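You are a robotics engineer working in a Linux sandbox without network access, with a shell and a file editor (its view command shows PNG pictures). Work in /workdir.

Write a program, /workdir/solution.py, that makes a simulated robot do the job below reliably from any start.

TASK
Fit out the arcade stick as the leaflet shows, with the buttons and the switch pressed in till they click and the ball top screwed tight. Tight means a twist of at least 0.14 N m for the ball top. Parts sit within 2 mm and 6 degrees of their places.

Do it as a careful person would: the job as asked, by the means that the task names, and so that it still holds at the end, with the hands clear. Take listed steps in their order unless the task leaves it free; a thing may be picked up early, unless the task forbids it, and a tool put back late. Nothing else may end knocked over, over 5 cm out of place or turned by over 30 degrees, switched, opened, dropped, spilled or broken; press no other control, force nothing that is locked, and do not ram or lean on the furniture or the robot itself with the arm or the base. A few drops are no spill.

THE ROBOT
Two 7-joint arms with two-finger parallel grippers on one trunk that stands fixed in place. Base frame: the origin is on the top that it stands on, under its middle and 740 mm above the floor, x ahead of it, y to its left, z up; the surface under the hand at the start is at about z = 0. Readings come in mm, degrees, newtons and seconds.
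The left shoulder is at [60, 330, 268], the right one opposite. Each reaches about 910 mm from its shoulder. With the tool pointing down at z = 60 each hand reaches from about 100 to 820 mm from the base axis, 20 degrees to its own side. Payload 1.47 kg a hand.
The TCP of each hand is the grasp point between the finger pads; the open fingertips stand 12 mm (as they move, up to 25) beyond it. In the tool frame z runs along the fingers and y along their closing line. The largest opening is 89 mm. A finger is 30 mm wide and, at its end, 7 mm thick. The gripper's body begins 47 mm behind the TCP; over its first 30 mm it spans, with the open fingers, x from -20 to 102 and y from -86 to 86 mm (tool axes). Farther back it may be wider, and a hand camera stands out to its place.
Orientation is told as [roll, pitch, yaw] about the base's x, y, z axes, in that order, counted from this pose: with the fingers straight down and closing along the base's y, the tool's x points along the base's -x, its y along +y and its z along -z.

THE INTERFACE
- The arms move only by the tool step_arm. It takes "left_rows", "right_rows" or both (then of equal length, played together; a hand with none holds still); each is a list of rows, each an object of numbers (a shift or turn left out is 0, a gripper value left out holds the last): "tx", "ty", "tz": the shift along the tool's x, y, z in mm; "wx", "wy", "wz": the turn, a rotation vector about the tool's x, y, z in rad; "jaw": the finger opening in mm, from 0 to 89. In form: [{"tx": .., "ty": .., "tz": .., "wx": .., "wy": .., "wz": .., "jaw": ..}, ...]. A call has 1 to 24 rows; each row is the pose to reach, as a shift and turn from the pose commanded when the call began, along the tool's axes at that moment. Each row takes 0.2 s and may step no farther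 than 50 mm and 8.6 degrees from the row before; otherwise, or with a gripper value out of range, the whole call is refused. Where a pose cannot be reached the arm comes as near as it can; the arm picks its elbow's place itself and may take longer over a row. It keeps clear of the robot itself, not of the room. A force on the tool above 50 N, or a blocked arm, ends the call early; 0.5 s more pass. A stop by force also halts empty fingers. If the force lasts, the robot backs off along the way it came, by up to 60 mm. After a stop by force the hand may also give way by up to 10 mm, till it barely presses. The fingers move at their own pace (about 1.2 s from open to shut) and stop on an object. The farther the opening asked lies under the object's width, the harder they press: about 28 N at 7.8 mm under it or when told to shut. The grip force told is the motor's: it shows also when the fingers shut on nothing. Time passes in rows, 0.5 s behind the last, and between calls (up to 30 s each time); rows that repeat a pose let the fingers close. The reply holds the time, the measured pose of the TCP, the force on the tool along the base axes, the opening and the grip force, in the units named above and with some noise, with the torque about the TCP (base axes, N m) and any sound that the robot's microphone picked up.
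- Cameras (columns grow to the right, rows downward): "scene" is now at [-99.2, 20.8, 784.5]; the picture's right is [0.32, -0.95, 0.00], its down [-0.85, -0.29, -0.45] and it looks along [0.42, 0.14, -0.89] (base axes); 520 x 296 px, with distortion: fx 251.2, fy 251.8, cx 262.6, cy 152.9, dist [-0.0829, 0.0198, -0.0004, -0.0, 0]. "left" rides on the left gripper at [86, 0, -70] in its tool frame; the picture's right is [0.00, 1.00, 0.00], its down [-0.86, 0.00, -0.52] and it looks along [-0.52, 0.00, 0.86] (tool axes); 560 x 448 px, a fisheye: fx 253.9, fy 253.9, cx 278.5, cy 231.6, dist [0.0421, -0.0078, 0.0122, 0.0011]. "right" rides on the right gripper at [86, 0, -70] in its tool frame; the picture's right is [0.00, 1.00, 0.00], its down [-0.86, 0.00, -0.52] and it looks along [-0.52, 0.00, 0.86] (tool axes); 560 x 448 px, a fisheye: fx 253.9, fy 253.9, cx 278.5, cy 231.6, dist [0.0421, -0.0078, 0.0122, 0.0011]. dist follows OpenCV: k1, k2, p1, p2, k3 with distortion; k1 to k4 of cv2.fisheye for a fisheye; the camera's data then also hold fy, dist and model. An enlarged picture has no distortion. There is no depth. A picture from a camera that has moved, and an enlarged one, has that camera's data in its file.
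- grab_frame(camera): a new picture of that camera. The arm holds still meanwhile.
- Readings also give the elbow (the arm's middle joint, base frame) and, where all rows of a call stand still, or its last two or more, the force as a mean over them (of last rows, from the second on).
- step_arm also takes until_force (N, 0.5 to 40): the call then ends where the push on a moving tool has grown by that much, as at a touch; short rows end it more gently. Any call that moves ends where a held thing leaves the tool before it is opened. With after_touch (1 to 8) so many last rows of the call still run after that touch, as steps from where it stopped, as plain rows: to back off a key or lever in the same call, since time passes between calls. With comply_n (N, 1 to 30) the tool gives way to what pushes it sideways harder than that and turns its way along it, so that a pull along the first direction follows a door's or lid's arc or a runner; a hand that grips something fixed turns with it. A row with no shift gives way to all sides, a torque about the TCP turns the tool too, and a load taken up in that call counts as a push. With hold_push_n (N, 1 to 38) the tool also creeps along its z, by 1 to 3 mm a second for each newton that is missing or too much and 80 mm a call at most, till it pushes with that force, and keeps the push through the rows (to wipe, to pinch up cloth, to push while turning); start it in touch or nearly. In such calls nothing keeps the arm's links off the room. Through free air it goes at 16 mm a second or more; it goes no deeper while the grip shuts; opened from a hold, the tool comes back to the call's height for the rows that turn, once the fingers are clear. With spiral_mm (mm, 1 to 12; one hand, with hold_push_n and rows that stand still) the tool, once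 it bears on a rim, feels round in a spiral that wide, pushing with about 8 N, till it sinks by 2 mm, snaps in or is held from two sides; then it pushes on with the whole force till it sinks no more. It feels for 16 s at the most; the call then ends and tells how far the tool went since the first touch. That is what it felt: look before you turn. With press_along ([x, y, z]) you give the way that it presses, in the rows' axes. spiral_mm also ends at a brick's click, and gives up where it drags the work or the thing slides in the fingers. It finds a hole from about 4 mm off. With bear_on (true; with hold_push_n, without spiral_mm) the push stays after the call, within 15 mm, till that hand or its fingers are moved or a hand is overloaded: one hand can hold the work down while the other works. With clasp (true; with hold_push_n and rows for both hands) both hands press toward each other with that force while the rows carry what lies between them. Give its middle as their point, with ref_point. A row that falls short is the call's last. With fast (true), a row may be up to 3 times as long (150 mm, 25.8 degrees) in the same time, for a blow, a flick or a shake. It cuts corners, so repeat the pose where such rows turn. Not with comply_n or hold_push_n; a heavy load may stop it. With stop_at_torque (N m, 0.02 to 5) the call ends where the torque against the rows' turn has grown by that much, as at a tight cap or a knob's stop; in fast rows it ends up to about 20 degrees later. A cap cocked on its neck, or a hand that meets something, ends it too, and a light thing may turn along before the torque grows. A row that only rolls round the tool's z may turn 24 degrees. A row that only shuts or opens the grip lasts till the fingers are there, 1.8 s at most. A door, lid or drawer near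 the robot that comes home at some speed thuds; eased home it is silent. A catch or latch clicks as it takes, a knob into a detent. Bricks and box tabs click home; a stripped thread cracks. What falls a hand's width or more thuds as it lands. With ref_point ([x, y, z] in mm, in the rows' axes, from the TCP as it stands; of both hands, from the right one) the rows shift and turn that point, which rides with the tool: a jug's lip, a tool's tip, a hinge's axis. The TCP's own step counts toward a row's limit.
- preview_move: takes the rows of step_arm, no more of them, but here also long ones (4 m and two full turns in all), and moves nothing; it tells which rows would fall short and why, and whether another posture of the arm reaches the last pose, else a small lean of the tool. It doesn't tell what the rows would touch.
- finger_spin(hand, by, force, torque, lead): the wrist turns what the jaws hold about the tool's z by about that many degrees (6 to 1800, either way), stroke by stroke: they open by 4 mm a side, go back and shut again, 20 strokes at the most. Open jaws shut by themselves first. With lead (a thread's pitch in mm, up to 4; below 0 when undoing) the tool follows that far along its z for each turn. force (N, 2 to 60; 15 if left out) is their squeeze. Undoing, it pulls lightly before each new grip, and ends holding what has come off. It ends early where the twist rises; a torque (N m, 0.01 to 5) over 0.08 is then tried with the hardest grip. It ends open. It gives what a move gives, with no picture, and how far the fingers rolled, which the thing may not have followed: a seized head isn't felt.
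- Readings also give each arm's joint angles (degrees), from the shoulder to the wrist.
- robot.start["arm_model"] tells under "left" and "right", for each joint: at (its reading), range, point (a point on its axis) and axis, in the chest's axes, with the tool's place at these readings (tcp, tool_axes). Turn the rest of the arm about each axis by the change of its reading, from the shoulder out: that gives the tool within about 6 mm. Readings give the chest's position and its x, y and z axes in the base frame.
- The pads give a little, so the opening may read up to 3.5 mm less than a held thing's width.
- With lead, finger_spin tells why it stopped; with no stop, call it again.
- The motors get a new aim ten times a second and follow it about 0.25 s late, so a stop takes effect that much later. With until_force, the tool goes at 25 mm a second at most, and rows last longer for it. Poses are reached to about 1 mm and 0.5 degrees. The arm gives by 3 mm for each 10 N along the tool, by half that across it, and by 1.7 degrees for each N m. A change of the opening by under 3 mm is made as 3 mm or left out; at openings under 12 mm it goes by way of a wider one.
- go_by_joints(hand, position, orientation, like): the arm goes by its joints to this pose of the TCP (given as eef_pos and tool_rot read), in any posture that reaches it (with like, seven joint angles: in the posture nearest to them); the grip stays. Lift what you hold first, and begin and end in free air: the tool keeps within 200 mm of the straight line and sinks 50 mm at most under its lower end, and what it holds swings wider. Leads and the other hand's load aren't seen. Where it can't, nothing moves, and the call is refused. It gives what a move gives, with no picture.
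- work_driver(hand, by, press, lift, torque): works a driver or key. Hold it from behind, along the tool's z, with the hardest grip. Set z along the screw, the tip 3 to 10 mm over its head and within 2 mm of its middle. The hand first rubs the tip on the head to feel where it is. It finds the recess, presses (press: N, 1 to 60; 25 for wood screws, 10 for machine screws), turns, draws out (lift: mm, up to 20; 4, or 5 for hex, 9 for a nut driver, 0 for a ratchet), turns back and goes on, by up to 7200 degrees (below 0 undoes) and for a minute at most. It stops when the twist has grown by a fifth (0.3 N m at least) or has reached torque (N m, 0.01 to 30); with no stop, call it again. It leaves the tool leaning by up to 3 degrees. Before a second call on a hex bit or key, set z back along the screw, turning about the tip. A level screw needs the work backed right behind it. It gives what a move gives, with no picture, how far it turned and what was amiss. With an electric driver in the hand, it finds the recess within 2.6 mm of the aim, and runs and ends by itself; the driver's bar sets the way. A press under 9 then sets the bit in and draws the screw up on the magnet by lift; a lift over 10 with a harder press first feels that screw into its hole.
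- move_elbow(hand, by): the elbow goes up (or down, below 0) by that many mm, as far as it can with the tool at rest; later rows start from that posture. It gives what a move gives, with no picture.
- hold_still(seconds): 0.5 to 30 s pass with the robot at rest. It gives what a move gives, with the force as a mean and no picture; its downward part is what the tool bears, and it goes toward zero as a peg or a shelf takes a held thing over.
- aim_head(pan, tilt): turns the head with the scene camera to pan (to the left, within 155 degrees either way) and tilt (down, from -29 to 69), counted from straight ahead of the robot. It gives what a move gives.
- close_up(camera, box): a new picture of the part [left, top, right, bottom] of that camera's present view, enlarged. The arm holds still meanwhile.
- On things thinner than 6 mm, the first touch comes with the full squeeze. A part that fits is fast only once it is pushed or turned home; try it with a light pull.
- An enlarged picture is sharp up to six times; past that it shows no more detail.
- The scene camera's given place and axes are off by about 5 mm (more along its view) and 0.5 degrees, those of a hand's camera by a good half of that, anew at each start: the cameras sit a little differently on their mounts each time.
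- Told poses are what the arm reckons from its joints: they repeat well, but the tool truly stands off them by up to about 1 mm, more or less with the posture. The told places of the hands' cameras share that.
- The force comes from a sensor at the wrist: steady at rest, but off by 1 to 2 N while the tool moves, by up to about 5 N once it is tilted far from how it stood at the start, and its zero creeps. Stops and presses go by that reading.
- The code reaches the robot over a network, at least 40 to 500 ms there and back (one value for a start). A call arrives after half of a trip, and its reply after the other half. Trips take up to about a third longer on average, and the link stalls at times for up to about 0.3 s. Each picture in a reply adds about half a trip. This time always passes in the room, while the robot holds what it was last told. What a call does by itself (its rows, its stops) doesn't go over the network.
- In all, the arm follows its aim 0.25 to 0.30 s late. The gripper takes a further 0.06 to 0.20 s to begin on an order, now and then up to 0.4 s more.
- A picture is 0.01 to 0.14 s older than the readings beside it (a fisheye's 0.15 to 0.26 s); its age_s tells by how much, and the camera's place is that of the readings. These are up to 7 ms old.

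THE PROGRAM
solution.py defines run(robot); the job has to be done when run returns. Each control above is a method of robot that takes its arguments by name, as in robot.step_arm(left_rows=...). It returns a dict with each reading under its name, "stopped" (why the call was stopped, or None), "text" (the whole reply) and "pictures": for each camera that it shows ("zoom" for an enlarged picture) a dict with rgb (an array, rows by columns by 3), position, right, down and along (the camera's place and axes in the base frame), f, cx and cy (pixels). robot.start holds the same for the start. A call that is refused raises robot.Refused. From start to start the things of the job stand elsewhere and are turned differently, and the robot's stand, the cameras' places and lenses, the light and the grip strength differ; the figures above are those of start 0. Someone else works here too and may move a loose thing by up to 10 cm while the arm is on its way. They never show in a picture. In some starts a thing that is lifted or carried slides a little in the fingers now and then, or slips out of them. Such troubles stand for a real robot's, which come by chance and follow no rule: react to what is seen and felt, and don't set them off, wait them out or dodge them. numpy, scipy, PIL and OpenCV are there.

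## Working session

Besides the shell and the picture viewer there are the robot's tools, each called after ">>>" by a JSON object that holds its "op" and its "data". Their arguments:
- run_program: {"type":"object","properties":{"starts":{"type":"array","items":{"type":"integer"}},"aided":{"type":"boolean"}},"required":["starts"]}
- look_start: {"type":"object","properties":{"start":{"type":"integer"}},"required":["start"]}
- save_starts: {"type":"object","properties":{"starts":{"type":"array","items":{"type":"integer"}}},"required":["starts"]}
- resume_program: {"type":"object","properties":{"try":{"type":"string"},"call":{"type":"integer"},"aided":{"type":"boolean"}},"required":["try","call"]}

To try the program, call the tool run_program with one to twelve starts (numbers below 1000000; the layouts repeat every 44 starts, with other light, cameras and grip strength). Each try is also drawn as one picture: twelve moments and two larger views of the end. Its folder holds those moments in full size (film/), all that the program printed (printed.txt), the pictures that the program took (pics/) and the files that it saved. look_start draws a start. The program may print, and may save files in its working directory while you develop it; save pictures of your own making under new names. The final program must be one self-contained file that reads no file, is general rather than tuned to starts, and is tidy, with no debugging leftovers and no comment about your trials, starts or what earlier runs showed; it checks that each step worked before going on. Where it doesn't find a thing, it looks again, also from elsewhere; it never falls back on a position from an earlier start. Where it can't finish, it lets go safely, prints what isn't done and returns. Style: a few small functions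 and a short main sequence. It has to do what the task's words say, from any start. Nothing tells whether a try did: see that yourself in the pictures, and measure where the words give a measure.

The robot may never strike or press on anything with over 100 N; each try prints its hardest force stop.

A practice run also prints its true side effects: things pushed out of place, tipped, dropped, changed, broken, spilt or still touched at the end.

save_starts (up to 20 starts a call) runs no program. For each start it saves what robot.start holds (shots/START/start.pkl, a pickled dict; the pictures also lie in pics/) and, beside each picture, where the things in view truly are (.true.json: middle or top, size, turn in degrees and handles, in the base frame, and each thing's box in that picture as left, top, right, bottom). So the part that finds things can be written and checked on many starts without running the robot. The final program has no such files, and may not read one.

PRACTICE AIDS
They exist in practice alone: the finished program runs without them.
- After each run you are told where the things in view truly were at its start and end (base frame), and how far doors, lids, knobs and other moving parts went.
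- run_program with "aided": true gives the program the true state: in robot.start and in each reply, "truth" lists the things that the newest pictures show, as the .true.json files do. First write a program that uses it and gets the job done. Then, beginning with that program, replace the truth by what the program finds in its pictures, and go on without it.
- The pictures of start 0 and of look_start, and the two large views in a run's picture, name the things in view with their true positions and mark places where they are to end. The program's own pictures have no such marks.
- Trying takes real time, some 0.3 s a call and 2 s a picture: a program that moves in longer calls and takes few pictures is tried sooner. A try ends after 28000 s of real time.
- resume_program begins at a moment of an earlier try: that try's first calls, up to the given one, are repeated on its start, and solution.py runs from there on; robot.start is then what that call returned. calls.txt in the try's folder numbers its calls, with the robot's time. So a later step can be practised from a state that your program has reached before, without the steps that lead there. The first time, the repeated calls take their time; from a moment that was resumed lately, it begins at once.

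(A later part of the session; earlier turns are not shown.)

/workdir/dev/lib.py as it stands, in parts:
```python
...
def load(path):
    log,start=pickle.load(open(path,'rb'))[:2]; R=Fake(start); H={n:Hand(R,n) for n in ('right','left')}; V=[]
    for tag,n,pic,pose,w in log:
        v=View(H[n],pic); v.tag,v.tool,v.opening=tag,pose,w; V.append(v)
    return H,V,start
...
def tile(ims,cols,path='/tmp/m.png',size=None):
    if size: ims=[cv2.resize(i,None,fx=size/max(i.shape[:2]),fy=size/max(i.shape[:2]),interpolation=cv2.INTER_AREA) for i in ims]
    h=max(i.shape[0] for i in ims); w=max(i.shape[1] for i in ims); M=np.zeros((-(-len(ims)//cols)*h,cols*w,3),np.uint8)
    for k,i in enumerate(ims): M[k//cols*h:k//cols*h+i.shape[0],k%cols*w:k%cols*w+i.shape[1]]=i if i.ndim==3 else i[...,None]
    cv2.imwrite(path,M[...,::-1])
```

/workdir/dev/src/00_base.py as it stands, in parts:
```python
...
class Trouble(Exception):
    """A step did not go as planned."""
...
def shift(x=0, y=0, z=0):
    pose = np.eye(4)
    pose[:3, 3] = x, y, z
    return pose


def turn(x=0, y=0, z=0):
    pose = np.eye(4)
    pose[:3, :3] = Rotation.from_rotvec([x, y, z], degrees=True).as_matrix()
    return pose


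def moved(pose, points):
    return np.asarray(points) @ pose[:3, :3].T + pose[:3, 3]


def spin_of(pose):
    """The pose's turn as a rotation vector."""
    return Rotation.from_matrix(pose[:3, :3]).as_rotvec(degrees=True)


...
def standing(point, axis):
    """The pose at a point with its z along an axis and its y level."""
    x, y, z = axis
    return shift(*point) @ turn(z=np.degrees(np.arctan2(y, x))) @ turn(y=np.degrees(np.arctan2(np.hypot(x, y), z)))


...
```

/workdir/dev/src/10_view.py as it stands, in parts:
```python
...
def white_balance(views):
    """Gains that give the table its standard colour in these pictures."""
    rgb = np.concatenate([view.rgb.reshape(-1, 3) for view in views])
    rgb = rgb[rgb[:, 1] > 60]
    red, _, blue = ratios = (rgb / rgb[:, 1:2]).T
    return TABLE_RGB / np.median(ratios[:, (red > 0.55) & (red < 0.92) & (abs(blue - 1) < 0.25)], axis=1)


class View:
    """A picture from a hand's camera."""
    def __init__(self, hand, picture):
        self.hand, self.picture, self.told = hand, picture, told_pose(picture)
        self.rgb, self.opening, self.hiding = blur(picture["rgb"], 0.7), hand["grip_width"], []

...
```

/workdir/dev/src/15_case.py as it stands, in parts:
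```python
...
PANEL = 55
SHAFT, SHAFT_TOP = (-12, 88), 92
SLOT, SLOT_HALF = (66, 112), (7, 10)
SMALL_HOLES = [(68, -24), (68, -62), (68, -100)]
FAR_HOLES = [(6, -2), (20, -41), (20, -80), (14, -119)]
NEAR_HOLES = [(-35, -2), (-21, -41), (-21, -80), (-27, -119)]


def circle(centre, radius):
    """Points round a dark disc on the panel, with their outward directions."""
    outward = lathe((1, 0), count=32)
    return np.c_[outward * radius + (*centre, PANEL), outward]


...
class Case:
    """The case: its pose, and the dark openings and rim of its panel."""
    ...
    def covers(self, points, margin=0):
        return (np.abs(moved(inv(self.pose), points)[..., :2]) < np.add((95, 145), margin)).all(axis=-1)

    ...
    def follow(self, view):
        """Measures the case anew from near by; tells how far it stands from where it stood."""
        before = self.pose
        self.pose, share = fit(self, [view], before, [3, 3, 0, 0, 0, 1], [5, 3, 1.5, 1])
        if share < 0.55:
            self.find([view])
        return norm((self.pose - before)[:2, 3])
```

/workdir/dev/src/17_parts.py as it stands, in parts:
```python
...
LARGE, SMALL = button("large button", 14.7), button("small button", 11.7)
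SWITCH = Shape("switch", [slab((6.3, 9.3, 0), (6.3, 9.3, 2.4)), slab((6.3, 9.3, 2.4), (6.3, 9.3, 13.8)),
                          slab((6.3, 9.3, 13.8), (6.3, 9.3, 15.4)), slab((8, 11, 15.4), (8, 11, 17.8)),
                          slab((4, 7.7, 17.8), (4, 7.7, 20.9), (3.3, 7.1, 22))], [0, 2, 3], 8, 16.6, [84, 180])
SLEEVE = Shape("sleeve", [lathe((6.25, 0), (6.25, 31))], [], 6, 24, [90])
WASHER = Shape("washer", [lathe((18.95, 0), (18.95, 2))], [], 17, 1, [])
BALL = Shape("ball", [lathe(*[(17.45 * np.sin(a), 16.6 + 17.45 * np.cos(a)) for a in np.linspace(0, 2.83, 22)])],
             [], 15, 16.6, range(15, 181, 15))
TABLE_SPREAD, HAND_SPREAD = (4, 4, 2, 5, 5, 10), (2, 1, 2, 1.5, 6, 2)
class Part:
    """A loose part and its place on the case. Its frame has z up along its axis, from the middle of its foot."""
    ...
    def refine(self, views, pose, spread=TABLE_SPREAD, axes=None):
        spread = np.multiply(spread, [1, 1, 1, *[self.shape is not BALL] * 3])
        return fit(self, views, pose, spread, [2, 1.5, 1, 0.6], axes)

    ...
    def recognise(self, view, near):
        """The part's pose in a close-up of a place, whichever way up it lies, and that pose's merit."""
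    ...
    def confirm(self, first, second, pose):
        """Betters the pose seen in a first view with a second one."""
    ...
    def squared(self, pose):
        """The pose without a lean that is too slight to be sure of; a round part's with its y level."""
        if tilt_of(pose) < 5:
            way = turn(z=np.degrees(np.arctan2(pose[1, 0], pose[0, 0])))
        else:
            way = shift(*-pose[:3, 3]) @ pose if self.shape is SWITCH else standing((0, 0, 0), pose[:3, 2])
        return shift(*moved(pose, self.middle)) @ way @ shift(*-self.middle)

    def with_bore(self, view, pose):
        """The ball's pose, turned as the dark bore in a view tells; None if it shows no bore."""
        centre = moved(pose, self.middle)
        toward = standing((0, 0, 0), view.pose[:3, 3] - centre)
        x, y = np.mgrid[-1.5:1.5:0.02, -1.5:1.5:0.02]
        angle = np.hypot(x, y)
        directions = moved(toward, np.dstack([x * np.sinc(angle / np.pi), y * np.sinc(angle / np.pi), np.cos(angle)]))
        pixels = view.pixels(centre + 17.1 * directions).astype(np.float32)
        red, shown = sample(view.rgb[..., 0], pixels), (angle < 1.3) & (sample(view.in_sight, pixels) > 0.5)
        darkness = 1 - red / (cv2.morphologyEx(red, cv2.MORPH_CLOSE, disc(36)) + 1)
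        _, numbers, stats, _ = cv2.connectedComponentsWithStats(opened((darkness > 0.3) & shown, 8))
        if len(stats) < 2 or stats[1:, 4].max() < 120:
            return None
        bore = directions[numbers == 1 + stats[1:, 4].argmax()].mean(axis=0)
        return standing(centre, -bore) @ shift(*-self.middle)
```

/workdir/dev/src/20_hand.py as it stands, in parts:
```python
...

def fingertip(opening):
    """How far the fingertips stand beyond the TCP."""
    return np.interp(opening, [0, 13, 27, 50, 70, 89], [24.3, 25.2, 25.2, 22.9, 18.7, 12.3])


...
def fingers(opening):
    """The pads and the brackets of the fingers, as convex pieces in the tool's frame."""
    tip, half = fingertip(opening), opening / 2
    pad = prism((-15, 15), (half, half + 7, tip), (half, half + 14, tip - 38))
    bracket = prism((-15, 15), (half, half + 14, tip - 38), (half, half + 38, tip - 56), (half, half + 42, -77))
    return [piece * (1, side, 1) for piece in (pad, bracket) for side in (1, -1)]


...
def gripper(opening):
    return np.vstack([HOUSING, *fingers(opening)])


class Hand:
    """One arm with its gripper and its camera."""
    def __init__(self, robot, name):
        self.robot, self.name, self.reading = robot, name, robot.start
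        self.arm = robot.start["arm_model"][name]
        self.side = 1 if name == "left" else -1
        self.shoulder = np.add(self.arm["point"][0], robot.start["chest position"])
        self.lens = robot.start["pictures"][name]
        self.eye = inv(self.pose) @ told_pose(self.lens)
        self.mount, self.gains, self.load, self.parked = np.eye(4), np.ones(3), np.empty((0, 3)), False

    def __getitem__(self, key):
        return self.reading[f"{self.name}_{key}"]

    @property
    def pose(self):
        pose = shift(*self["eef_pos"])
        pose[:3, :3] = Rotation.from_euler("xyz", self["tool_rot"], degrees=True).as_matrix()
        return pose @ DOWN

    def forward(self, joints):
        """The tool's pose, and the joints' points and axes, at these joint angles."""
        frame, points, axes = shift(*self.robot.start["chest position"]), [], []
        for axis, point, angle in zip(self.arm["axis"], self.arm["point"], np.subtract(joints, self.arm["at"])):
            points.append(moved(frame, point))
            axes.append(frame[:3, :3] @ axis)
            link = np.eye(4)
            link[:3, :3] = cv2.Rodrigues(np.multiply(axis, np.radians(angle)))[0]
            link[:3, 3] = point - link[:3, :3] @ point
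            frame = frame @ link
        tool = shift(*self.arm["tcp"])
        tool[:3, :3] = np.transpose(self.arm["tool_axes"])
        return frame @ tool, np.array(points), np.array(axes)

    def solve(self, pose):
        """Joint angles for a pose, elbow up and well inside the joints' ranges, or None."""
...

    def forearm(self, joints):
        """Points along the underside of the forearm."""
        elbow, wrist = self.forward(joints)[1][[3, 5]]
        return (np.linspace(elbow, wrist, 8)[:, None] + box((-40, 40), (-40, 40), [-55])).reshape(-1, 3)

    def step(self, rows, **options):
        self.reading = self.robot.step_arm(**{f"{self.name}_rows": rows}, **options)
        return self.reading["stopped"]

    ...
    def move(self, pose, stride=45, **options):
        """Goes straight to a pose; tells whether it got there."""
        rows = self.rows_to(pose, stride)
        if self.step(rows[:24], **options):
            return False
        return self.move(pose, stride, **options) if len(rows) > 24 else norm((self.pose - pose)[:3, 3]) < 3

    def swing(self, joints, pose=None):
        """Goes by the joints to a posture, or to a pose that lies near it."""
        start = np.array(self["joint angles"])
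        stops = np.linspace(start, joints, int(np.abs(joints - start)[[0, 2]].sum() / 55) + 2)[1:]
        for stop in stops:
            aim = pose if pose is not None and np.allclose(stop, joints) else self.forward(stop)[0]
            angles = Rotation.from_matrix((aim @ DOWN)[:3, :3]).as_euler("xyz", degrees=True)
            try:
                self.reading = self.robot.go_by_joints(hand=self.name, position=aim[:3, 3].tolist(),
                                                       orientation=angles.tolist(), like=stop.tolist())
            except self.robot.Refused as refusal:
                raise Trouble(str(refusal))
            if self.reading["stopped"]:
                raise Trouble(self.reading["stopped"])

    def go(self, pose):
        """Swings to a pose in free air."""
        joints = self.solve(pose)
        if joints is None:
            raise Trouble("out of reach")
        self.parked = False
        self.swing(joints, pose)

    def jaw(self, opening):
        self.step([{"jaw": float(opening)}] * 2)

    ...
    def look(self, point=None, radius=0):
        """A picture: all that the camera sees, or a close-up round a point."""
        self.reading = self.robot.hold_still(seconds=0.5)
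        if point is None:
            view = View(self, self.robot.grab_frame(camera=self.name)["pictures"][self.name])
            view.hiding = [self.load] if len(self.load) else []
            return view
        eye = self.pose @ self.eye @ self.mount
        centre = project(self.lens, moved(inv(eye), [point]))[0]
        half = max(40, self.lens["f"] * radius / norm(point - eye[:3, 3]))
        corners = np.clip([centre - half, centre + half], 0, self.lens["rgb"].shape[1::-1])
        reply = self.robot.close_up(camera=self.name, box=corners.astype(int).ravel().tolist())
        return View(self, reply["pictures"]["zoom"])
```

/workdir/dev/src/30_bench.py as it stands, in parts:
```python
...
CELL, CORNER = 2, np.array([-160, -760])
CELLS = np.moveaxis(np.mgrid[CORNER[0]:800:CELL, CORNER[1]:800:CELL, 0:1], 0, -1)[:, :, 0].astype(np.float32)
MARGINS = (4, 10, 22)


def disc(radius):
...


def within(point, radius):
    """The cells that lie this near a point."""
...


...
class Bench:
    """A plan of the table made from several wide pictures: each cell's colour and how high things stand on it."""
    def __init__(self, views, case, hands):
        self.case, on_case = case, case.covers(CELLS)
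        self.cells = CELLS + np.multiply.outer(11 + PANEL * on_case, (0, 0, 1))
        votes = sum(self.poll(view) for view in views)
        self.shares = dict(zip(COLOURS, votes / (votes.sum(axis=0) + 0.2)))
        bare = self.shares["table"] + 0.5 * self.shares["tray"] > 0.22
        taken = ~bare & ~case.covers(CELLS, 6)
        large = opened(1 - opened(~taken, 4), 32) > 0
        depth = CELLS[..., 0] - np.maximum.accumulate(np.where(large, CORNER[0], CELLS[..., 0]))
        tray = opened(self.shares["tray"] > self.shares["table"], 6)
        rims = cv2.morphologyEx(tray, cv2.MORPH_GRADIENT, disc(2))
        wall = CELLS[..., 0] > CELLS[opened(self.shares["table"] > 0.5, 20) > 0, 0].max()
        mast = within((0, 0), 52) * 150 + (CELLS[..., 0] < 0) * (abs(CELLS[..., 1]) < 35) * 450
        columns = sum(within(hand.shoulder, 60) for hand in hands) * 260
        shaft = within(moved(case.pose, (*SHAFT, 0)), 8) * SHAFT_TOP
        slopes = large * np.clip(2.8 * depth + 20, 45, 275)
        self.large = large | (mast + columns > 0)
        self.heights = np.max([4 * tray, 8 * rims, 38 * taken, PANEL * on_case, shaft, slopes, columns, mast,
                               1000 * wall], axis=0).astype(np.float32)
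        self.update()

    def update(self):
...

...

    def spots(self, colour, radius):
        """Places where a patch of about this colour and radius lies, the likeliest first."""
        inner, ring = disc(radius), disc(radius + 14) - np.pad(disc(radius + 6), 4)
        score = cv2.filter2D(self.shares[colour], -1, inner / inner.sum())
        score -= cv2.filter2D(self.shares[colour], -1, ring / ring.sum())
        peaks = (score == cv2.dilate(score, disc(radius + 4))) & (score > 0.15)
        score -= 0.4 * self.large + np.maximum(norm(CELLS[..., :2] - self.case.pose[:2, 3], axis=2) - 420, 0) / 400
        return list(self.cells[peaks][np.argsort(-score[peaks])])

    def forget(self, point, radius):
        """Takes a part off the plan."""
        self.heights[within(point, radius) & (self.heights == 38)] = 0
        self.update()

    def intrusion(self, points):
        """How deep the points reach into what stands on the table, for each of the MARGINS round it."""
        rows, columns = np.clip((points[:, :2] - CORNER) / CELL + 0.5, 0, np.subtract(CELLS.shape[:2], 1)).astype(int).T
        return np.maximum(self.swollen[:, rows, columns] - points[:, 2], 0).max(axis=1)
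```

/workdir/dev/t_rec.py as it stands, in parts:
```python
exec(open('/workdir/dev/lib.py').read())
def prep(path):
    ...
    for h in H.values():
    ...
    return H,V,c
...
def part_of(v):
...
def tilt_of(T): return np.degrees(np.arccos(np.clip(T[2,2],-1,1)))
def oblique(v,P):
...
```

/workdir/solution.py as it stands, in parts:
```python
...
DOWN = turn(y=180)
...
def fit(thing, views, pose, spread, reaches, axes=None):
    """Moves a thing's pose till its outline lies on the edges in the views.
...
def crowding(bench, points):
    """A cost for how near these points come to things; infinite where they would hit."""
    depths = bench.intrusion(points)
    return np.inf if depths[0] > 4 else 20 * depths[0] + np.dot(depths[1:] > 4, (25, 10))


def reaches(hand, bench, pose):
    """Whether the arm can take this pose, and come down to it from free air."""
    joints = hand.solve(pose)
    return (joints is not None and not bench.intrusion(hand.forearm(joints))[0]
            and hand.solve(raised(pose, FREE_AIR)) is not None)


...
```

```bash
cd /workdir; python - <<'E'
s=open('dev/src/20_hand.py').read()
s=s.replace("int(np.abs(joints - start)[[0, 2]].sum() / 55) + 2","int(abs((joints - start)[[0, 2]].sum()) / 55) + 2")
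s=s.replace("self.mount, self.gains, self.load, self.parked = np.eye(4), np.ones(3), np.empty((0, 3)), False","self.mount, self.gains, self.parked = np.eye(4), None, False\n        self.part = self.hold = None")
s=s.replace('''    def forward(self''','''    @property
    def load(self):
        """The held part's points in the tool's frame."""
        return moved(inv(self.hold), self.part.points) if self.part else np.empty((0, 3))

    def forward(self''')
s=s.replace("view.hiding = [self.load] if len(self.load) else []","view.hiding = [self.load] if self.part else []")
s=s.replace('''    def forearm(self''','''    def strain(self, pose):
        """A cost for how awkward a pose is: the wrist is best at middle reach, the camera outward."""
        out = (moved(pose, (0, 0, -290)) - self.shoulder)[:2]
        return abs(norm(out) - 420) / 6 - 10 * pose[:2, 0] @ out / norm(out) + 25 * self.parked

    def forearm(self''')
open('dev/src/20_hand.py','w').write(s)

s=open('dev/src/30_bench.py').read()
a=s.index("    def spots(");b=s.index("    def intrusion(")
s=s[:a]+'''    def spots(self, colour, radius):
        """Places where a patch of about this colour and radius lies, the likeliest first."""
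        inner, ring = disc(radius), disc(radius + 14) - np.pad(disc(radius + 6), 4)
        score = cv2.filter2D(self.shares[colour], -1, inner / inner.sum() - 1e-9 * inner.cumsum(0).cumsum(1))
        score -= cv2.filter2D(self.shares[colour], -1, ring / ring.sum())
        peaks = (score == cv2.dilate(score, disc(radius + 4))) & (score > 0.15)
        score -= 0.4 * self.large + 0.4 * self.case.covers(CELLS, 8)
        score -= np.maximum(norm(CELLS[..., :2] - self.case.pose[:2, 3], axis=2) - 420, 0) / 400
        spots = []
        for spot in self.cells[peaks][np.argsort(-score[peaks])] - (0, 0, 9):
            places = moved(self.case.pose, [(*place, PANEL) for place in PLACES])
            if norm(np.array([*places, *spots]) - spot, axis=1).min() > 14:
                spots.append(spot)
        return spots

    def forget(self, point):
        """Takes a part off the plan."""
        cells = within(point, 26)
        self.heights[cells & (self.heights == THING)] = 0
        for share in self.shares.values():
            share[within(point, 20)] = 0
        self.update()

    def add(self, point, radius, height):
        self.heights = np.maximum(self.heights, np.float32(height) * within(point, radius))
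        self.update()

'''+s[b:]
s=s.replace(" - 1e-9 * inner.cumsum(0).cumsum(1)","").replace("38 * taken","THING * taken").replace("MARGINS = (4, 10, 22)","MARGINS = (4, 10, 22)\nTHING = 38")
open('dev/src/30_bench.py','w').write(s)
s=open('dev/src/15_case.py').read()
s=s.replace("(-27, -119)]\n","(-27, -119)]\nPLACES = [SLOT, *SMALL_HOLES, *FAR_HOLES, *NEAR_HOLES, SHAFT]\n")
open('dev/src/15_case.py','w').write(s)
E
cat > dev/src/40_route.py <<'E'


# ---------------------------------------------------------------- finding the way

FREE_AIR = 155
PARKED = np.array([80, 0, -168, 80, 0, 100, 0])


def raised(pose, height=FREE_AIR):
    return shift(z=max(0, height - pose[2, 3])) @ pose


def crowding(bench, points):
    """A cost for how near these points come to things; infinite where they would hit."""
    depths = bench.intrusion(points)
    return np.inf if depths[0] > 7 else 30 * depths[0] + np.dot(depths[1:] > 4, (25, 10))


def reaches(hand, bench, pose):
    """Whether the arm can take this pose, and come down to it from free air."""
    joints = hand.solve(pose)
    return joints is not None and not bench.intrusion(hand.forearm(joints))[0] and hand.solve(raised(pose)) is not None


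def leg_is_clear(hand, bench, start, end):
    cloud = np.vstack([gripper(round(hand["grip_width"])), hand.load])
    for joints in np.linspace(start, end, int(np.abs(np.subtract(end, start)).max() / 4) + 2)[1:-1]:
        if bench.intrusion(np.vstack([moved(hand.forward(joints)[0], cloud) - (0, 0, 8), hand.forearm(joints)]))[0]:
            return False
    return True


def rise(hand):
    if hand.pose[2, 3] < FREE_AIR - 5:
        hand.move(raised(hand.pose))


def travel(hand, bench, goal=None):
    """Lifts the tool and takes it by the lowest clear way to above the goal; with no goal, parks the arm."""
    def above(pose, height):
        out = pose[:2, 3] - hand.shoulder[:2]
        inward = out * (np.clip(norm(out), 300, 800 - 0.6 * height) / norm(out) - 1)
        return hand.solve(shift(*inward) @ raised(pose, height))

    rise(hand)
    start, goal = hand.pose, None if goal is None else raised(goal)
    ends = [[start]] if goal is None else [[goal], [start], [start, goal]]
    detours = ([above(pose, height) for pose in poses] for height in (230, 360) for poses in ends)
    for route in itertools.chain([[]], detours, [[hand.solve(hand.outward(20, 350, 400))]]):
        stops = [hand["joint angles"], *route, PARKED if goal is None else hand.solve(goal)]
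        if all(stop is not None for stop in stops) and all(leg_is_clear(hand, bench, *leg) for leg in zip(stops, stops[1:])):
            try:
                for joints in route:
                    hand.swing(joints)
                return hand.swing(stops[-1], goal)
            except Trouble:
                continue
    raise Trouble("there is no clear way")


class Job:
    """The hands, and what they have seen of the case and the bench."""

    def __init__(self, robot):
        self.hands = [Hand(robot, "right"), Hand(robot, "left")]
        self.case, self.bench = Case(), None

    def other(self, hand):
        return self.hands[hand is self.hands[0]]

    def park(self, hand):
        if not hand.parked:
            travel(hand, self.bench) if self.bench else hand.swing(PARKED)

    def bring(self, hand, goal):
        """Takes a hand to above a goal, with the other one out of its way."""
        self.park(self.other(hand))
        travel(hand, self.bench, goal)

    def first_reached(self, choices):
        """Brings a hand to above the cheapest of the choices (cost, hand, pose, ...) that it can get to."""
        choices = sorted((choice for choice in choices if choice[0] < np.inf), key=lambda choice: choice[0])
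        for choice in itertools.islice((choice for choice in choices if reaches(choice[1], self.bench, choice[2])), 8):
            try:
                self.bring(*choice[1:3])
                return choice[1:]
            except Trouble:
                continue
        raise Trouble("no hand gets there")
E
python - <<'E'
s=open('/workdir/dev/src/20_hand.py').read()
s=s.replace("self.mount, self.gains, self.parked = np.eye(4), None, False","self.mount, self.gains = np.eye(4), None")
s=s.replace("        self.parked = False\n","")
s=s.replace('''    @property
    def load(self''','''    @property
    def parked(self):
        return abs(self["joint angles"][0] + self["joint angles"][2] - PARKED[0] - PARKED[2]) < 10 and self.pose[2, 3] > 400

    @property
    def load(self''')
s=s.replace("def fingertip(opening):","PARKED = np.array([80, 0, -168, 80, 0, 100, 0])\n\n\ndef fingertip(opening):")
open('/workdir/dev/src/20_hand.py','w').write(s)
s=open('/workdir/dev/src/40_route.py').read()
s=s.replace("PARKED = np.array([80, 0, -168, 80, 0, 100, 0])\n","")
open('/workdir/dev/src/40_route.py','w').write(s)
E
cat > dev/src/50_find.py <<'E'


# ---------------------------------------------------------------- looking for things

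SURVEY = [(-45, 400), (-5, 430), (25, 400), (45, 560), (55, 380), (80, 300)]


def calibrate(hand, case):
    """Finds how the hand's camera truly sits, from pictures of the panel all round."""
    out = moved(case.pose, (-20, -50, 0))[:2] - hand.shoulder[:2]
    above = hand.outward(-hand.side * np.degrees(np.arctan2(out[1], out[0])), np.clip(norm(out), 300, 600), 340)
    hand.go(above)
    views = []
    for yaw in (-135, -45, 45, 135):
        hand.go(shift(z=-150) @ above @ turn(z=yaw))
        views.append(hand.look())
    hand.go(above)
    case.find(views)
    case.pose, _ = fit(case, views, case.pose, [5, 5, 0, 0, 0, 2, 3, 3, 4, 0.4, 0.4, 0.4], [10, 5, 2, 1])


def survey(job):
    """Looks the whole table over with both hands, and draws up its plan."""
    views = []
    for hand in job.hands:
        job.park(job.other(hand))
        if job.bench:
            job.bring(hand, hand.outward(*SURVEY[0], 340))
        for bearing, radius in SURVEY:
            hand.go(hand.outward(bearing, radius, 340))
            views.append(hand.look())
        if hand.gains is None:
            hand.gains = white_balance(views[-len(SURVEY):])
            job.case.find(views)
            calibrate(hand, job.case)
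    if job.bench:
        job.case.find(views)
    job.bench = Bench(views, job.case, job.hands)


def alike(rays, ray):
    """A cost for looking along a ray from much the same side as before."""
    return sum(100 * max(0, old[:2] @ ray[:2] / norm(old[:2]) / norm(ray[:2])) ** 2 for old in rays)


def viewpoints(job, point, seen_from):
    """Poses from which a hand sees a point aslant and from a new side, as (cost, hand, pose)."""
    for yaw, back, height in itertools.product(range(0, 360, 30), (20, 70, 120), (FREE_AIR, 230, 320)):
        pose = shift(*point[:2]) @ turn(z=yaw) @ shift(-back, 0, max(height, point[2] + 130)) @ DOWN
        ray = moved(pose, job.hands[0].eye[:3, 3]) - point
        sight = point + np.outer(np.linspace(35, 200, 30), ray / norm(ray)) - (0, 0, 10)
        cost = crowding(job.bench, moved(pose, gripper(60))) + min(5 * job.bench.intrusion(sight)[0], 200)
        cost += height / 2 + abs(back - 70) / 2 + alike(seen_from, ray)
        for hand in job.hands:
            yield cost + hand.strain(pose), hand, pose


def inspect(job, part, spot):
    """A close-up of a spot and the part's pose in it, or None for the pose if it is not there."""
    hand, _ = job.first_reached(viewpoints(job, spot, part.seen_from))
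    view = hand.look(spot + (0, 0, 12), 40)
    pose, merit = part.recognise(view, spot + (0, 0, 10 * (part.shape is WASHER)))
    rivals = [Part(shape, colour, None) for shape, colour, _ in LEAFLET if colour == part.colour and shape is not part.shape]
    if merit < 0.5 or any(rival.recognise(view, spot)[1] > merit for rival in rivals[:1]):
        return view, None
    part.seen_from.append(view.pose[:3, 3] - spot)
    return view, pose


def find(job, part):
    """Looks where the part was last seen, then at the likely spots, then the table over anew."""
    for again in (False, True):
        if again:
            survey(job)
        spots = job.bench.spots(part.colour, part.shape.patch)[:4]
        for spot in part.last_seen + spots:
            try:
                view, pose = inspect(job, part, spot)
            except Trouble:
                continue
            if pose is not None:
                part.last_seen = [np.r_[moved(pose, part.middle)[:2], spot[2]]]
                job.bench.forget(part.last_seen[0])
                return view, pose
        part.last_seen = []
    raise Trouble("it is nowhere to be seen")
E
cat > dev/src/60_move.py <<'E'


# ---------------------------------------------------------------- picking up and setting down
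# A hold is the tool's pose in the part's frame.

SLANTS = [0, *(side * slant for slant in (15, 30, 35, 45, 60, 75, 90, 105, 125, 150) for side in (1, -1)), 180]
SPARE = 12


def width_of(part, hold):
    return np.ptp(part.points @ hold[:3, 1])


def clearance(part, hold, way):
    """How far the gripper stays above the part's lowest point, with the part turned this way."""
    cloud = gripper(round(width_of(part, hold)))
    return moved(way @ hold, cloud)[:, 2].min() - moved(way, part.points)[:, 2].min()


def resting_way(part, hold):
    """The most upright way in which the part can be set down from a hold, or None."""
    square = turn(z=np.degrees(np.arctan2(hold[0, 1], hold[1, 1])))
    ways = (turn(y=side * tilt) @ square for tilt in [0, *part.shape.lying] for side in (1, -1))
    return next((way for way in ways if clearance(part, hold, way) > 1.5), None)


def is_in_line(part, hold):
    """Whether the part can go to its place from this hold."""
    return tilt_of(hold) > (176 if part.shape is BALL else 166)


def holds(part):
    """The ways to hold a part, as (cost, hold); it costs most to have to set it down again."""
    inset = 6 if part.shape is BALL else 3.5
    spins = [turn(z=yaw) for yaw in part.yaws]
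    for slant, aside in itertools.product(SLANTS, (0, 4, -4) if part.shape is BALL else (0, 6, -6, 11.5, -11.5)):
        hold = shift(z=part.shape.waist) @ turn(y=slant) @ DOWN
        hold = hold @ shift(aside, 0, inset - fingertip(width_of(part, hold)))
        way = resting_way(part, hold) if slant else np.eye(4)
        if way is not None:
            cost = 400 * (slant != 0) + 5 * tilt_of(way) + abs(aside) * (30 if part.shape is BALL and not slant else 4)
            yield from ((cost, spin @ hold) for spin in spins)


def grips(job, part, pose):
    """The ways to take a part as it lies, as (cost, hand, the tool's pose, the part's pose)."""
    place = moved(job.case.pose, (*part.place, 0))
    ends = [pose, pose @ shift(z=31) @ turn(y=180)] if part.shape is SLEEVE else [pose]
    for pose, (cost, hold) in itertools.product(ends, list(holds(part))):
        tool = pose @ hold
        if tilt_of(tool) < 117 or abs(tool[2, 1]) > 0.4:
            continue
        if part.shape is not WASHER and clearance(part, hold, pose) < 1:
            continue
        cost += 180 - tilt_of(tool) + crowding(job.bench, moved(tool, gripper(round(width_of(part, hold)) + SPARE)))
        cost += alike(part.seen_from[-1:], tool[:3, 0]) / 4
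        cost += sum(150 for bad in part.bad_grips if norm(moved(bad, PROBE) - moved(tool, PROBE), axis=1).max() < 25)
        for hand in job.hands:
            far = not 200 < norm((place - hand.shoulder)[:2]) < 680
            yield cost + hand.strain(tool) + 400 * (far and is_in_line(part, hold)), hand, tool, pose


PROBE = np.array([(40, 0, 20), (-40, 0, 20), (0, 0, -40)])


def check_grip(hand):
    if abs(hand["grip_width"] + 1 - width_of(hand.part, hand.hold)) > 4:
        raise Trouble("it is not in the fingers")


def pick_up(job, part):
    """Finds the part, takes it and lifts it; gives the hand that holds it."""
    first, pose = find(job, part)
    if part.shape is BALL:
        pose = part.with_bore(first, pose)
    hand, tool, pose = job.first_reached(grips(job, part, part.squared(pose)))
    hold = inv(pose) @ tool
    width = width_of(part, hold)
    part.bad_grips.append(tool)
    hand.jaw(width + SPARE)
    if not hand.move(shift(z=45) @ tool):
        raise Trouble("the hand does not get there")
    second = hand.look(moved(pose, part.middle), 40)
    seen = part.confirm(first, second, pose)
    if tilt_of(seen) < 5:
        seen = part.squared(seen)
    hand.move(shift(z=20) @ seen @ hold, until_force=8)
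    hand.move(seen @ hold, until_force=6)
    if norm((hand.pose - seen @ hold)[:3, 3]) > 3.5:
        raise Trouble("the fingers do not get round it")
    hand.jaw(max(width - SPARE, 0))
    hand.part, hand.hold = part, inv(seen) @ hand.pose
    hand.hold = hand.hold @ shift(y=moved(inv(hand.hold), (0, 0, part.shape.waist))[1])
    check_grip(hand)
    rise(hand)
    check_grip(hand)
    part.bad_grips.pop()
    return hand


def look_at_load(hand):
    """Measures how the part sits in the fingers."""
    check_grip(hand)
    part, expected = hand.part, hand.pose @ inv(hand.hold)
    view = hand.look(moved(expected, part.middle), 32)
    starts = [expected @ shift(z=-slide) for slide in (0, 3, 6)]
    pose, share = max((part.refine([view], start, HAND_SPREAD, hand.pose) for start in starts), key=lambda result: result[1])
    if share > 0.4:
        hand.hold = inv(pose) @ hand.pose


def let_go(hand):
    hand.jaw(width_of(hand.part, hand.hold) + SPARE)
    hand.part = None


def free_spots(job, hand):
    """Places for the held part on the bare table, as (cost, hand, the tool's pose, the part's pose)."""
    part, way = hand.part, resting_way(hand.part, hand.hold)
    if way is None:
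        way = turn(*spin_of(DOWN @ inv(hand.hold)))
    way = shift(*-moved(way, part.middle)[:2], -moved(way, part.points)[:, 2].min()) @ way
    place = moved(job.case.pose, (*part.place, 0))
    fitter = min(job.hands, key=lambda hand: abs(norm((place - hand.shoulder)[:2]) - 420))
    room = CELL * cv2.distanceTransform(np.uint8(job.bench.heights == 0), cv2.DIST_L2, 3)
    cloud = gripper(round(width_of(part, hand.hold)) + SPARE)
    for spot, free in zip(CELLS[::15, ::15].reshape(-1, 3), room[::15, ::15].ravel()):
        distances = [norm((spot - arm.shoulder)[:2]) for arm in (hand, fitter)]
        if free < 32 or spot[0] < 100 or min(distances) < 250 or max(distances) > 640:
            continue
        for yaw in range(0, 360, 30):
            pose = shift(*spot) @ turn(z=yaw) @ way
            tool = pose @ hand.hold
            cost = crowding(job.bench, moved(tool, cloud)) + hand.strain(tool) - 2 * min(free, 70) + abs(distances[1] - 420) / 6
            if tilt_of(way) > 45:
                retake = standing(spot + (0, 0, 30), pose[:3, 2] * (1, 1, 0) + (0, 0, 0.7)) @ DOWN
                cost += min(crowding(job.bench, moved(retake, cloud) - (0, 0, 20)), 300) + fitter.strain(retake)
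                cost += 100 * pose[:2, 2] @ (spot - fitter.shoulder)[:2] / distances[1]
            yield cost, hand, tool, pose


def set_down(job, hand):
    """Puts the held part on a free spot, as upright as the hold allows."""
    part = hand.part
    _, _, pose = job.first_reached(free_spots(job, hand))
    look_at_load(hand)
    hand.move(shift(z=40) @ pose @ hand.hold)
    hand.move(shift(z=6) @ pose @ hand.hold, until_force=6)
    hand.move(shift(z=-3) @ pose @ hand.hold, stride=1.5, until_force=3)
    let_go(hand)
    rise(hand)
    part.last_seen, part.seen_from = [np.r_[moved(pose, part.middle)[:2], 1]], []
E
cat > dev/src/70_fit.py <<'E'


# ---------------------------------------------------------------- fitting the parts

LEAFLET = [(SWITCH, "purple", SLOT),
           *((SMALL, colour, hole) for colour, hole in zip(("white", "orange", "white"), SMALL_HOLES)),
           *((LARGE, colour, hole) for colour, hole in zip(("blue", "red", "yellow", "green"), FAR_HOLES)),
           *((LARGE, colour, hole) for colour, hole in zip(("yellow", "green", "blue", "red"), NEAR_HOLES)),
           (SLEEVE, "black", SHAFT), (WASHER, "black", SHAFT), (BALL, "red", SHAFT)]


def mouth(job, part, yaw):
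    """The part's pose as it begins to go into its hole or onto the shaft."""
    return job.case.pose @ shift(*part.place, SHAFT_TOP if part.place == SHAFT else PANEL) @ turn(z=yaw)


def approaches(job, hand):
    """The ways to offer the held part to its place, as (cost, hand, the tool's pose, the part's yaw)."""
    for yaw in range(0, 360, 180 if hand.part.shape is SWITCH else 15):
        tool = mouth(job, hand.part, yaw) @ hand.hold
        outward = tool[:2, 0] @ (tool - job.case.pose)[:2, 3]
        yield crowding(job.bench, moved(tool, gripper(50)) + (0, 0, 5)) + hand.strain(tool) - outward / 8, hand, tool, yaw


def feed(hand, goal, short=2):
    """Lowers the held part to a goal, feeling round for the way where it catches."""
    for _ in range(3):
        hand.move(goal, stride=3, until_force=5)
        if hand.pose[2, 3] - goal[2, 3] < short:
            return
        hand.step([{}] * 3, hold_push_n=8, spiral_mm=4)
        goal = shift(z=goal[2, 3] - hand.pose[2, 3]) @ hand.pose
    raise Trouble("it does not go in")


def press_home(hand, seat, top):
    """Presses on a part that stands in its hole, with shut fingers, till it clicks."""
    x, y, _ = hand.pose[:3, 0]
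    touch = shift(*seat[:2, 3], top + fingertip(0)) @ turn(z=np.degrees(np.arctan2(-y, -x))) @ DOWN
    hand.move(shift(z=22) @ touch)
    hand.jaw(0)
    hand.move(shift(z=-2) @ touch, stride=3, until_force=4)
    for force in (6, 18, 30):
        hand.step([{}] * 6, hold_push_n=force)
        if hand.reading.get("heard") == "snap":
            return hand.move(shift(z=20) @ touch)
        if hand.pose[2, 3] > touch[2, 3] + 5:
            break
    raise Trouble("it does not click in")


def install(job, hand):
    """Takes the held part to its place and fits it there."""
    part = hand.part
    _, _, yaw = job.first_reached(approaches(job, hand))
    look_at_load(hand)
    if job.case.follow(hand.look()) > 10 or not is_in_line(part, hand.hold):
        raise Trouble("things have shifted")
    seat = mouth(job, part, yaw)
    tool = seat @ hand.hold
    tips = moved(tool, gripper(round(hand["grip_width"])))[:, 2].min()
    hand.move(shift(z=6) @ tool)
    check_grip(hand)
    if part.shape is BALL:
        return screw_on(hand, tool)
    depth = {SWITCH.name: tips - PANEL - 3, SLEEVE.name: 38, WASHER.name: tips - PANEL - 2}.get(part.shape.name, tips - PANEL - 9.5)
    feed(hand, shift(z=-depth) @ tool)
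    let_go(hand)
    part.last_seen = [seat[:3, 3] * (1, 1, 0) + (0, 0, PANEL)]
    if part.place != SHAFT:
        press_home(hand, seat, PANEL + (6.6 if part.shape is SWITCH else 8))
        del job.case.openings[part.place]
    elif part.shape is WASHER:
        del job.case.openings[SHAFT]
    rise(hand)


def screw_on(hand, tool):
    hand.move(shift(z=-6) @ tool, stride=1.5, until_force=4)
    hand.step([{}] * 5, hold_push_n=5)
    for _ in range(4):
        hand.reading = hand.robot.finger_spin(hand=hand.name, by=1800, force=25, torque=0.2, lead=1)
    hand.part = None
    rise(hand)


def fit_part(job, part):
    """Brings one part to its place, setting it down and taking it anew as often as that needs."""
    for _ in range(8):
        hand = None
        try:
            hand = pick_up(job, part)
            if is_in_line(part, hand.hold):
                install(job, hand)
                return True
            set_down(job, hand)
        except Trouble as trouble:
            print(f"{part}: {trouble}")
            recover(job)
    return False


def recover(job):
    """Lifts the hands clear and puts down what they still hold."""
    for hand in job.hands:
        if hand.part:
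            try:
                check_grip(hand)
                set_down(job, hand)
            except Trouble:
                let_go(hand)
        rise(hand)


def run(robot):
    job, parts = Job(robot), [Part(*entry) for entry in LEAFLET]
    try:
        survey(job)
        while parts and fit_part(job, parts[0]):
            parts.pop(0)
    except Trouble as trouble:
        print(trouble)
    print("Not done: " + ", ".join(map(str, parts)) if parts else "The stick is fitted out.")
E
cat > dev/x_dbg.py <<'E'


import pickle, time, traceback
LOG, LINES = [], []
np.set_printoptions(precision=1, suppress=True, linewidth=170)
def say(*a): LINES.append(' '.join(map(str, a)))
def wrap(owner, name, after=None, before=None):
    space = owner if isinstance(owner, dict) else None
    f = space[name] if space else getattr(owner, name)
    def g(*a, **k):
        if before: before(*a, **k)
        try: r = f(*a, **k)
        except Trouble as e:
            say('  !', name, str(e)[:160]); raise
        if after: after(r, *a, **k)
        return r
    if space: space[name] = g
    else: setattr(owner, name, g)
def pp(T): return f'{T[:3,3]} t{tilt_of(T):.1f}'
class Spy:
    def __init__(s, robot): s.r, s.start, s.Refused, s.n, s.truth = robot, robot.start, robot.Refused, 0, []
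    def __getattr__(s, name):
        def call(**k):
            s.n += 1
            r = getattr(s.r, name)(**k)
            s.truth = r.get('truth') or s.truth
            if name in ('step_arm', 'finger_spin', 'go_by_joints'):
                h = k.get('hand') or ('left' if 'left_rows' in k else 'right')
                o = {a: b for a, b in k.items() if a not in ('left_rows', 'right_rows', 'hand', 'position', 'orientation', 'like')}
                if o or r['stopped'] or r.get('heard'):
                    say('   ', s.n, name[:4], o, np.array(r[h+'_eef_pos']), 'F', np.array(r[h+'_contact_force']), 'w', r[h+'_grip_width'], (r['stopped'] or '')[:60], r.get('heard') or '')
                if name == 'finger_spin': say('     ', r['text'][:400])
                if 'like' in k and np.abs(np.subtract(k['like'], r[h+'_joint angles'])).max() > 20: say('    posture', s.n, np.array(k['like']), r[h+'_joint angles'])
            return r
        return call
G = globals()
def _look(v, h, *a):
    LOG.append((('call', h.robot.n), h.name, v.picture, h.pose, h['grip_width'], dict(mount=h.mount, gains=h.gains, hold=h.hold if h.part else None, part=str(CUR[0]), truth=h.robot.truth, case=JOB[0].case.pose)))
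CUR, JOB = [None], [None]
wrap(Hand, 'look', _look)
wrap(Job, '__init__', lambda r, j, *a: JOB.__setitem__(0, j))
wrap(Hand, 'swing'); wrap(G, 'travel')
wrap(G, 'fit_part', before=lambda j, p: (CUR.__setitem__(0, p), say(f'== {p} call {j.hands[0].robot.n} t={max(h.reading["t"] for h in j.hands):.0f}')))
wrap(G, 'survey', lambda r, j: say('survey', j.hands[0].robot.n, pp(j.case.pose)))
wrap(G, 'inspect', lambda r, j, p, s: say('  inspect', r[0].hand.robot.n, r[0].hand.name, s, None if r[1] is None else pp(r[1])))
wrap(Part, 'recognise', lambda r, p, *a: say('   merit', p, f'{r[1]:.2f}'))
wrap(Part, 'confirm', lambda r, p, a, b, q: say('  confirm', b.hand.robot.n, pp(r), 'moved', (r-q)[:3,3]))
wrap(G, 'pick_up', lambda h, j, p: say('  picked', h.robot.n, h.name, 'hold', pp(h.hold), 'lean %.0f' % (180-tilt_of(h.pose)), 'w', h['grip_width']))
_before = [None]
wrap(G, 'look_at_load', lambda r, h: say('  load', h.robot.n, 'foot moved', (inv(h.hold)-inv(_before[0]))[:3,3], 'turn', spin_of(inv(h.hold)@_before[0])), lambda h: _before.__setitem__(0, h.hold))
wrap(Case, 'follow', lambda r, c, v: say('  case', c.pose[:2,3], f'{spin_of(c.pose)[2]:.2f} moved {r:.1f}'))
for _n in ('set_down', 'install', 'feed', 'press_home', 'find', 'check_grip'): wrap(G, _n)
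_run = run
def finish(robot, t0):
    say('calls', robot.n, 'cpu %.0f' % (time.process_time()-t0))
    open('log.txt', 'w').write('\n'.join(LINES)+'\n')
    pickle.dump((LOG, dict(robot.start)), open('views.pkl', 'wb'))
def run(robot):
    robot, t0 = Spy(robot), time.process_time()
    try: _run(robot)
    except Exception: print(traceback.format_exc()[-1500:])
    finish(robot, t0)
E
python - <<'E'
s=open('/workdir/dev/src/17_parts.py').read()
s=s.replace('''turned as the dark bore in a view tells; None if it shows no bore."""''','''turned as the dark bore in a view tells; unchanged if it shows no bore."""''').replace('''stats[1:, 4].max() < 120:
            return None''','''stats[1:, 4].max() < 120:
            return pose''')
open('/workdir/dev/src/17_parts.py','w').write(s)
s=open('/workdir/dev/lib.py').read()
s=s.replace("for tag,n,pic,pose,w in log:\n        v=View(H[n],pic);","for tag,n,pic,pose,w,*x in log:\n        v=View(H[n],pic); v.x=x[0] if x else {}\n        if x and v.x['gains'] is not None: H[n].gains,H[n].mount=v.x['gains'],v.x['mount']\n       ")
open('/workdir/dev/lib.py','w').write(s)
E
dev/build.sh dev/x_dbg.py
cat > /tmp/t1.py <<'E'
exec(open('/workdir/dev/t_rec.py').read().split("if __name__")[0])
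for n in (4,16,17,10):
    H,V,c=prep(f'runs/017_start{n}/views.pkl'); R=H['left'].robot; job=Job(R); job.hands=list(H.values()); job.case=c
    job.bench=Bench([v for v in V if v.tag=='survey'],c,job.hands); G={}
    for v in V:
        if v.tag[0]=='part': G.setdefault(v.tag[1],[]).append(v)
    for k,vs in G.items():
        p=part_of(vs[0]); p.place=SHAFT if p.shape.name in('ball','sleeve','washer') else SLOT if p.shape is SWITCH else FAR_HOLES[1]; P=vs[0].tag[3]
        sp=job.bench.spots(p.colour,p.shape.patch); d=[norm((s-P)[:2]) for s in sp]
        if p.shape in(LARGE,SMALL) and vs[0].tag[4]<10 and min(norm(P[:2]),norm(P[:2]-(60,330)),norm(P[:2]-(60,-330)))>150: continue
        v=max(vs,key=lambda v:oblique(v,P)); pose,m=p.recognise(v,P*[1,1,0]+[0,0,12 if p.shape is WASHER else 2]); job.bench.forget(P)
        if p.shape is BALL: pose=p.with_bore(vs[1],pose)
        t=time.time(); ch=sorted((g for g in grips(job,p,p.squared(pose)) if g[0]<np.inf),key=lambda g:g[0]); i,g=next(((i,g) for i,g in enumerate(ch) if reaches(g[1],job.bench,g[2])),(None,None))
        if g is None: print(n,p,P,'NO GRIP',len(ch)); continue
        h=g[1]; hold=inv(g[3])@g[2]; w=resting_way(p,hold)
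        print(n,p,P[:2],'spot#',np.argmin(d),'t%.0f'%tilt_of(pose),len(ch),i,'cost %.0f'%g[0],h.name,'lean %.0f slant %.0f'%(180-tilt_of(g[2]),180-tilt_of(hold)),'aside %.1f'%moved(inv(hold),(0,0,p.shape.waist))[0],'rest',None if w is None else round(tilt_of(w)),'%.1fs'%(time.time()-t))
        if not is_in_line(p,hold):
            t=time.time(); h.part,h.hold=p,hold; ch=sorted((g for g in free_spots(job,h) if g[0]<np.inf),key=lambda g:g[0]); i,g=next(((i,g) for i,g in enumerate(ch) if reaches(g[1],job.bench,g[2])),(None,None)); h.part=None
            print('     stage',len(ch),i,g[3][:3,3],g[3][:3,2],'cost %.0f'%g[0],'%.1fs'%(time.time()-t))
E
python /tmp/t1.py
```

```text
1224 solution.py
4 the black sleeve [293. 382.] spot# 0 t3 214 0 cost 453 left lean 15 slant 15 aside 0.0 rest 0 0.4s
     stage 1007 0 [110. 740.   0.] [0. 0. 1.] cost -140 0.5s
4 the black washer [270. 243.] spot# 0 t6 144 0 cost 33 right lean 6 slant 0 aside -0.0 rest None 0.0s
4 the blue large button [310. 333.  21.] NO GRIP 0
4 the white small button [120.  10.] spot# 0 t0 778 0 cost 62 right lean 0 slant 0 aside -6.0 rest 0 0.3s
4 the purple switch [  95. -209.] spot# 0 t82 16 0 cost 858 left lean 7 slant 75 aside 0.0 rest 84 0.1s
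     stage 961 4 [539.47 385.47   6.35] [-0.86 -0.5   0.1 ] cost 108 1.0s
4 the red ball [179. 286.] spot# 2 t0 92 0 cost 445 right lean 30 slant 30 aside -0.0 rest 0 0.2s
     stage 120 4 [170.   -70.     0.01] [0. 0. 1.] cost -125 0.1s
16 the black sleeve [244. 166.] spot# 0 t88 8 0 cost 991 right lean 2 slant 90 aside -6.0 rest 90 0.1s
     stage 943 0 [ 453.42 -527.75    6.25] [-0.87  0.5   0.  ] cost 84 0.7s
16 the black washer [303. 180.] spot# 0 t1 106 0 cost 24 right lean 0 slant 0 aside 0.0 rest None 0.0s
16 the red large button [130. -33.] spot# 0 t1 854 0 cost 9 left lean 0 slant 0 aside 0.0 rest 0 0.3s
16 the blue large button [95. 52.] spot# 0 t1 298 0 cost 420 right lean 15 slant 15 aside -0.0 rest 0 0.3s
     stage 103 0 [110. -70.   0.] [0. 0. 1.] cost -129 0.1s
16 the purple switch [ 233. -366.] spot# 0 t82 54 3 cost 881 left lean 8 slant 90 aside 0.0 rest 84 0.0s
     stage 679 9 [104.53 749.47   6.35] [ 0.5  -0.86  0.1 ] cost 116 0.8s
16 the red ball [224. 344.  17.] NO GRIP 0
17 the black sleeve [197. 329.] spot# 0 t0 838 0 cost 68 right lean 0 slant 0 aside 0.0 rest 0 0.3s
17 the blue large button [ 189. -315.] spot# 0 t1 436 0 cost 93 left lean 0 slant 0 aside -6.0 rest 0 0.3s
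17 the red large button [80. 43.] spot# 0 t0 20 0 cost 466 right lean 15 slant 15 aside -11.5 rest 0 0.3s
     stage 18 0 [380.  50.   0.] [0. 0. 1.] cost -68 0.0s
17 the green large button [ -18. -214.] spot# 0 t7 972 208 cost 435 left lean 37 slant 30 aside 0.0 rest 0 0.9s
     stage 276 0 [470. 410.   0.] [0. 0. 1.] cost -138 0.2s
17 the orange small button [  3. 227.] spot# 0 t1 504 17 cost 444 right lean 35 slant 35 aside -0.0 rest 0 0.4s
     stage 20 0 [380.  50.   0.] [0. 0. 1.] cost -52 0.0s
17 the purple switch [100. -93.] spot# 0 t82 34 0 cost 836 left lean 8 slant 90 aside 0.0 rest 84 0.0s
     stage 473 0 [480.94 410.     6.35] [-0.99  0.    0.1 ] cost 90 0.5s
17 the red ball [ 43. 148.] spot# 1 t0 346 0 cost 14 right lean 0 slant 0 aside 0.0 rest 0 0.2s
10 the black sleeve [439. 205.] spot# 0 t3 1206 0 cost 5 left lean 0 slant 0 aside 0.0 rest 0 0.3s
10 the black washer [257. 251.] spot# 0 t0 160 0 cost 22 right lean 0 slant 0 aside -0.0 rest None 0.0s
10 the blue large button [124. -31.] spot# 0 t70 180 0 cost 419 right lean 10 slant 60 aside -0.0 rest 0 0.1sTraceback (most recent call last):
  File "/tmp/t1.py", line 19, in <module>
    print('     stage',len(ch),i,g[3][:3,3],g[3][:3,2],'cost %.0f'%g[0],'%.1fs'%(time.time()-t))
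                                 ~^^^
TypeError: 'NoneType' object is not subscriptable
```

```bash
cd /workdir; cat > dev/t_map.py <<'E'
exec(open('/workdir/dev/t_rec.py').read().split("if __name__")[0])
def plan(b,T=(),x=(-60,680),y=(-560,560),k=1.3):
    h=b.heights; im=np.zeros(h.shape+(3,),np.uint8)+40
    for lo,c in ((1,(120,110,70)),(6,(200,180,90)),(10,(90,200,90)),(30,(230,60,60)),(40,(90,90,200)),(100,(150,150,230))): im[h>=lo]=c
    for p in T: cv2.circle(im,(int((p[1]-CORNER[1])/2),int((p[0]-CORNER[0])/2)),2,(255,255,255),-1)
    im=im[(x[0]-CORNER[0])//2:(x[1]-CORNER[0])//2,(y[0]-CORNER[1])//2:(y[1]-CORNER[1])//2][::-1,::-1]
    return cv2.resize(im,None,fx=k,fy=k,interpolation=cv2.INTER_NEAREST)
if __name__=='__main__':
  ims=[]
  for n in (4,16,17,10):
    H,V,c=prep(f'runs/017_start{n}/views.pkl'); b=Bench([v for v in V if v.tag=='survey'],c,list(H.values()))
    ims.append(plan(b,[v.tag[3] for v in V if v.tag[0]=='part']))
  tile(ims,2)
E
python dev/t_map.py
```

```text
(no output)
```

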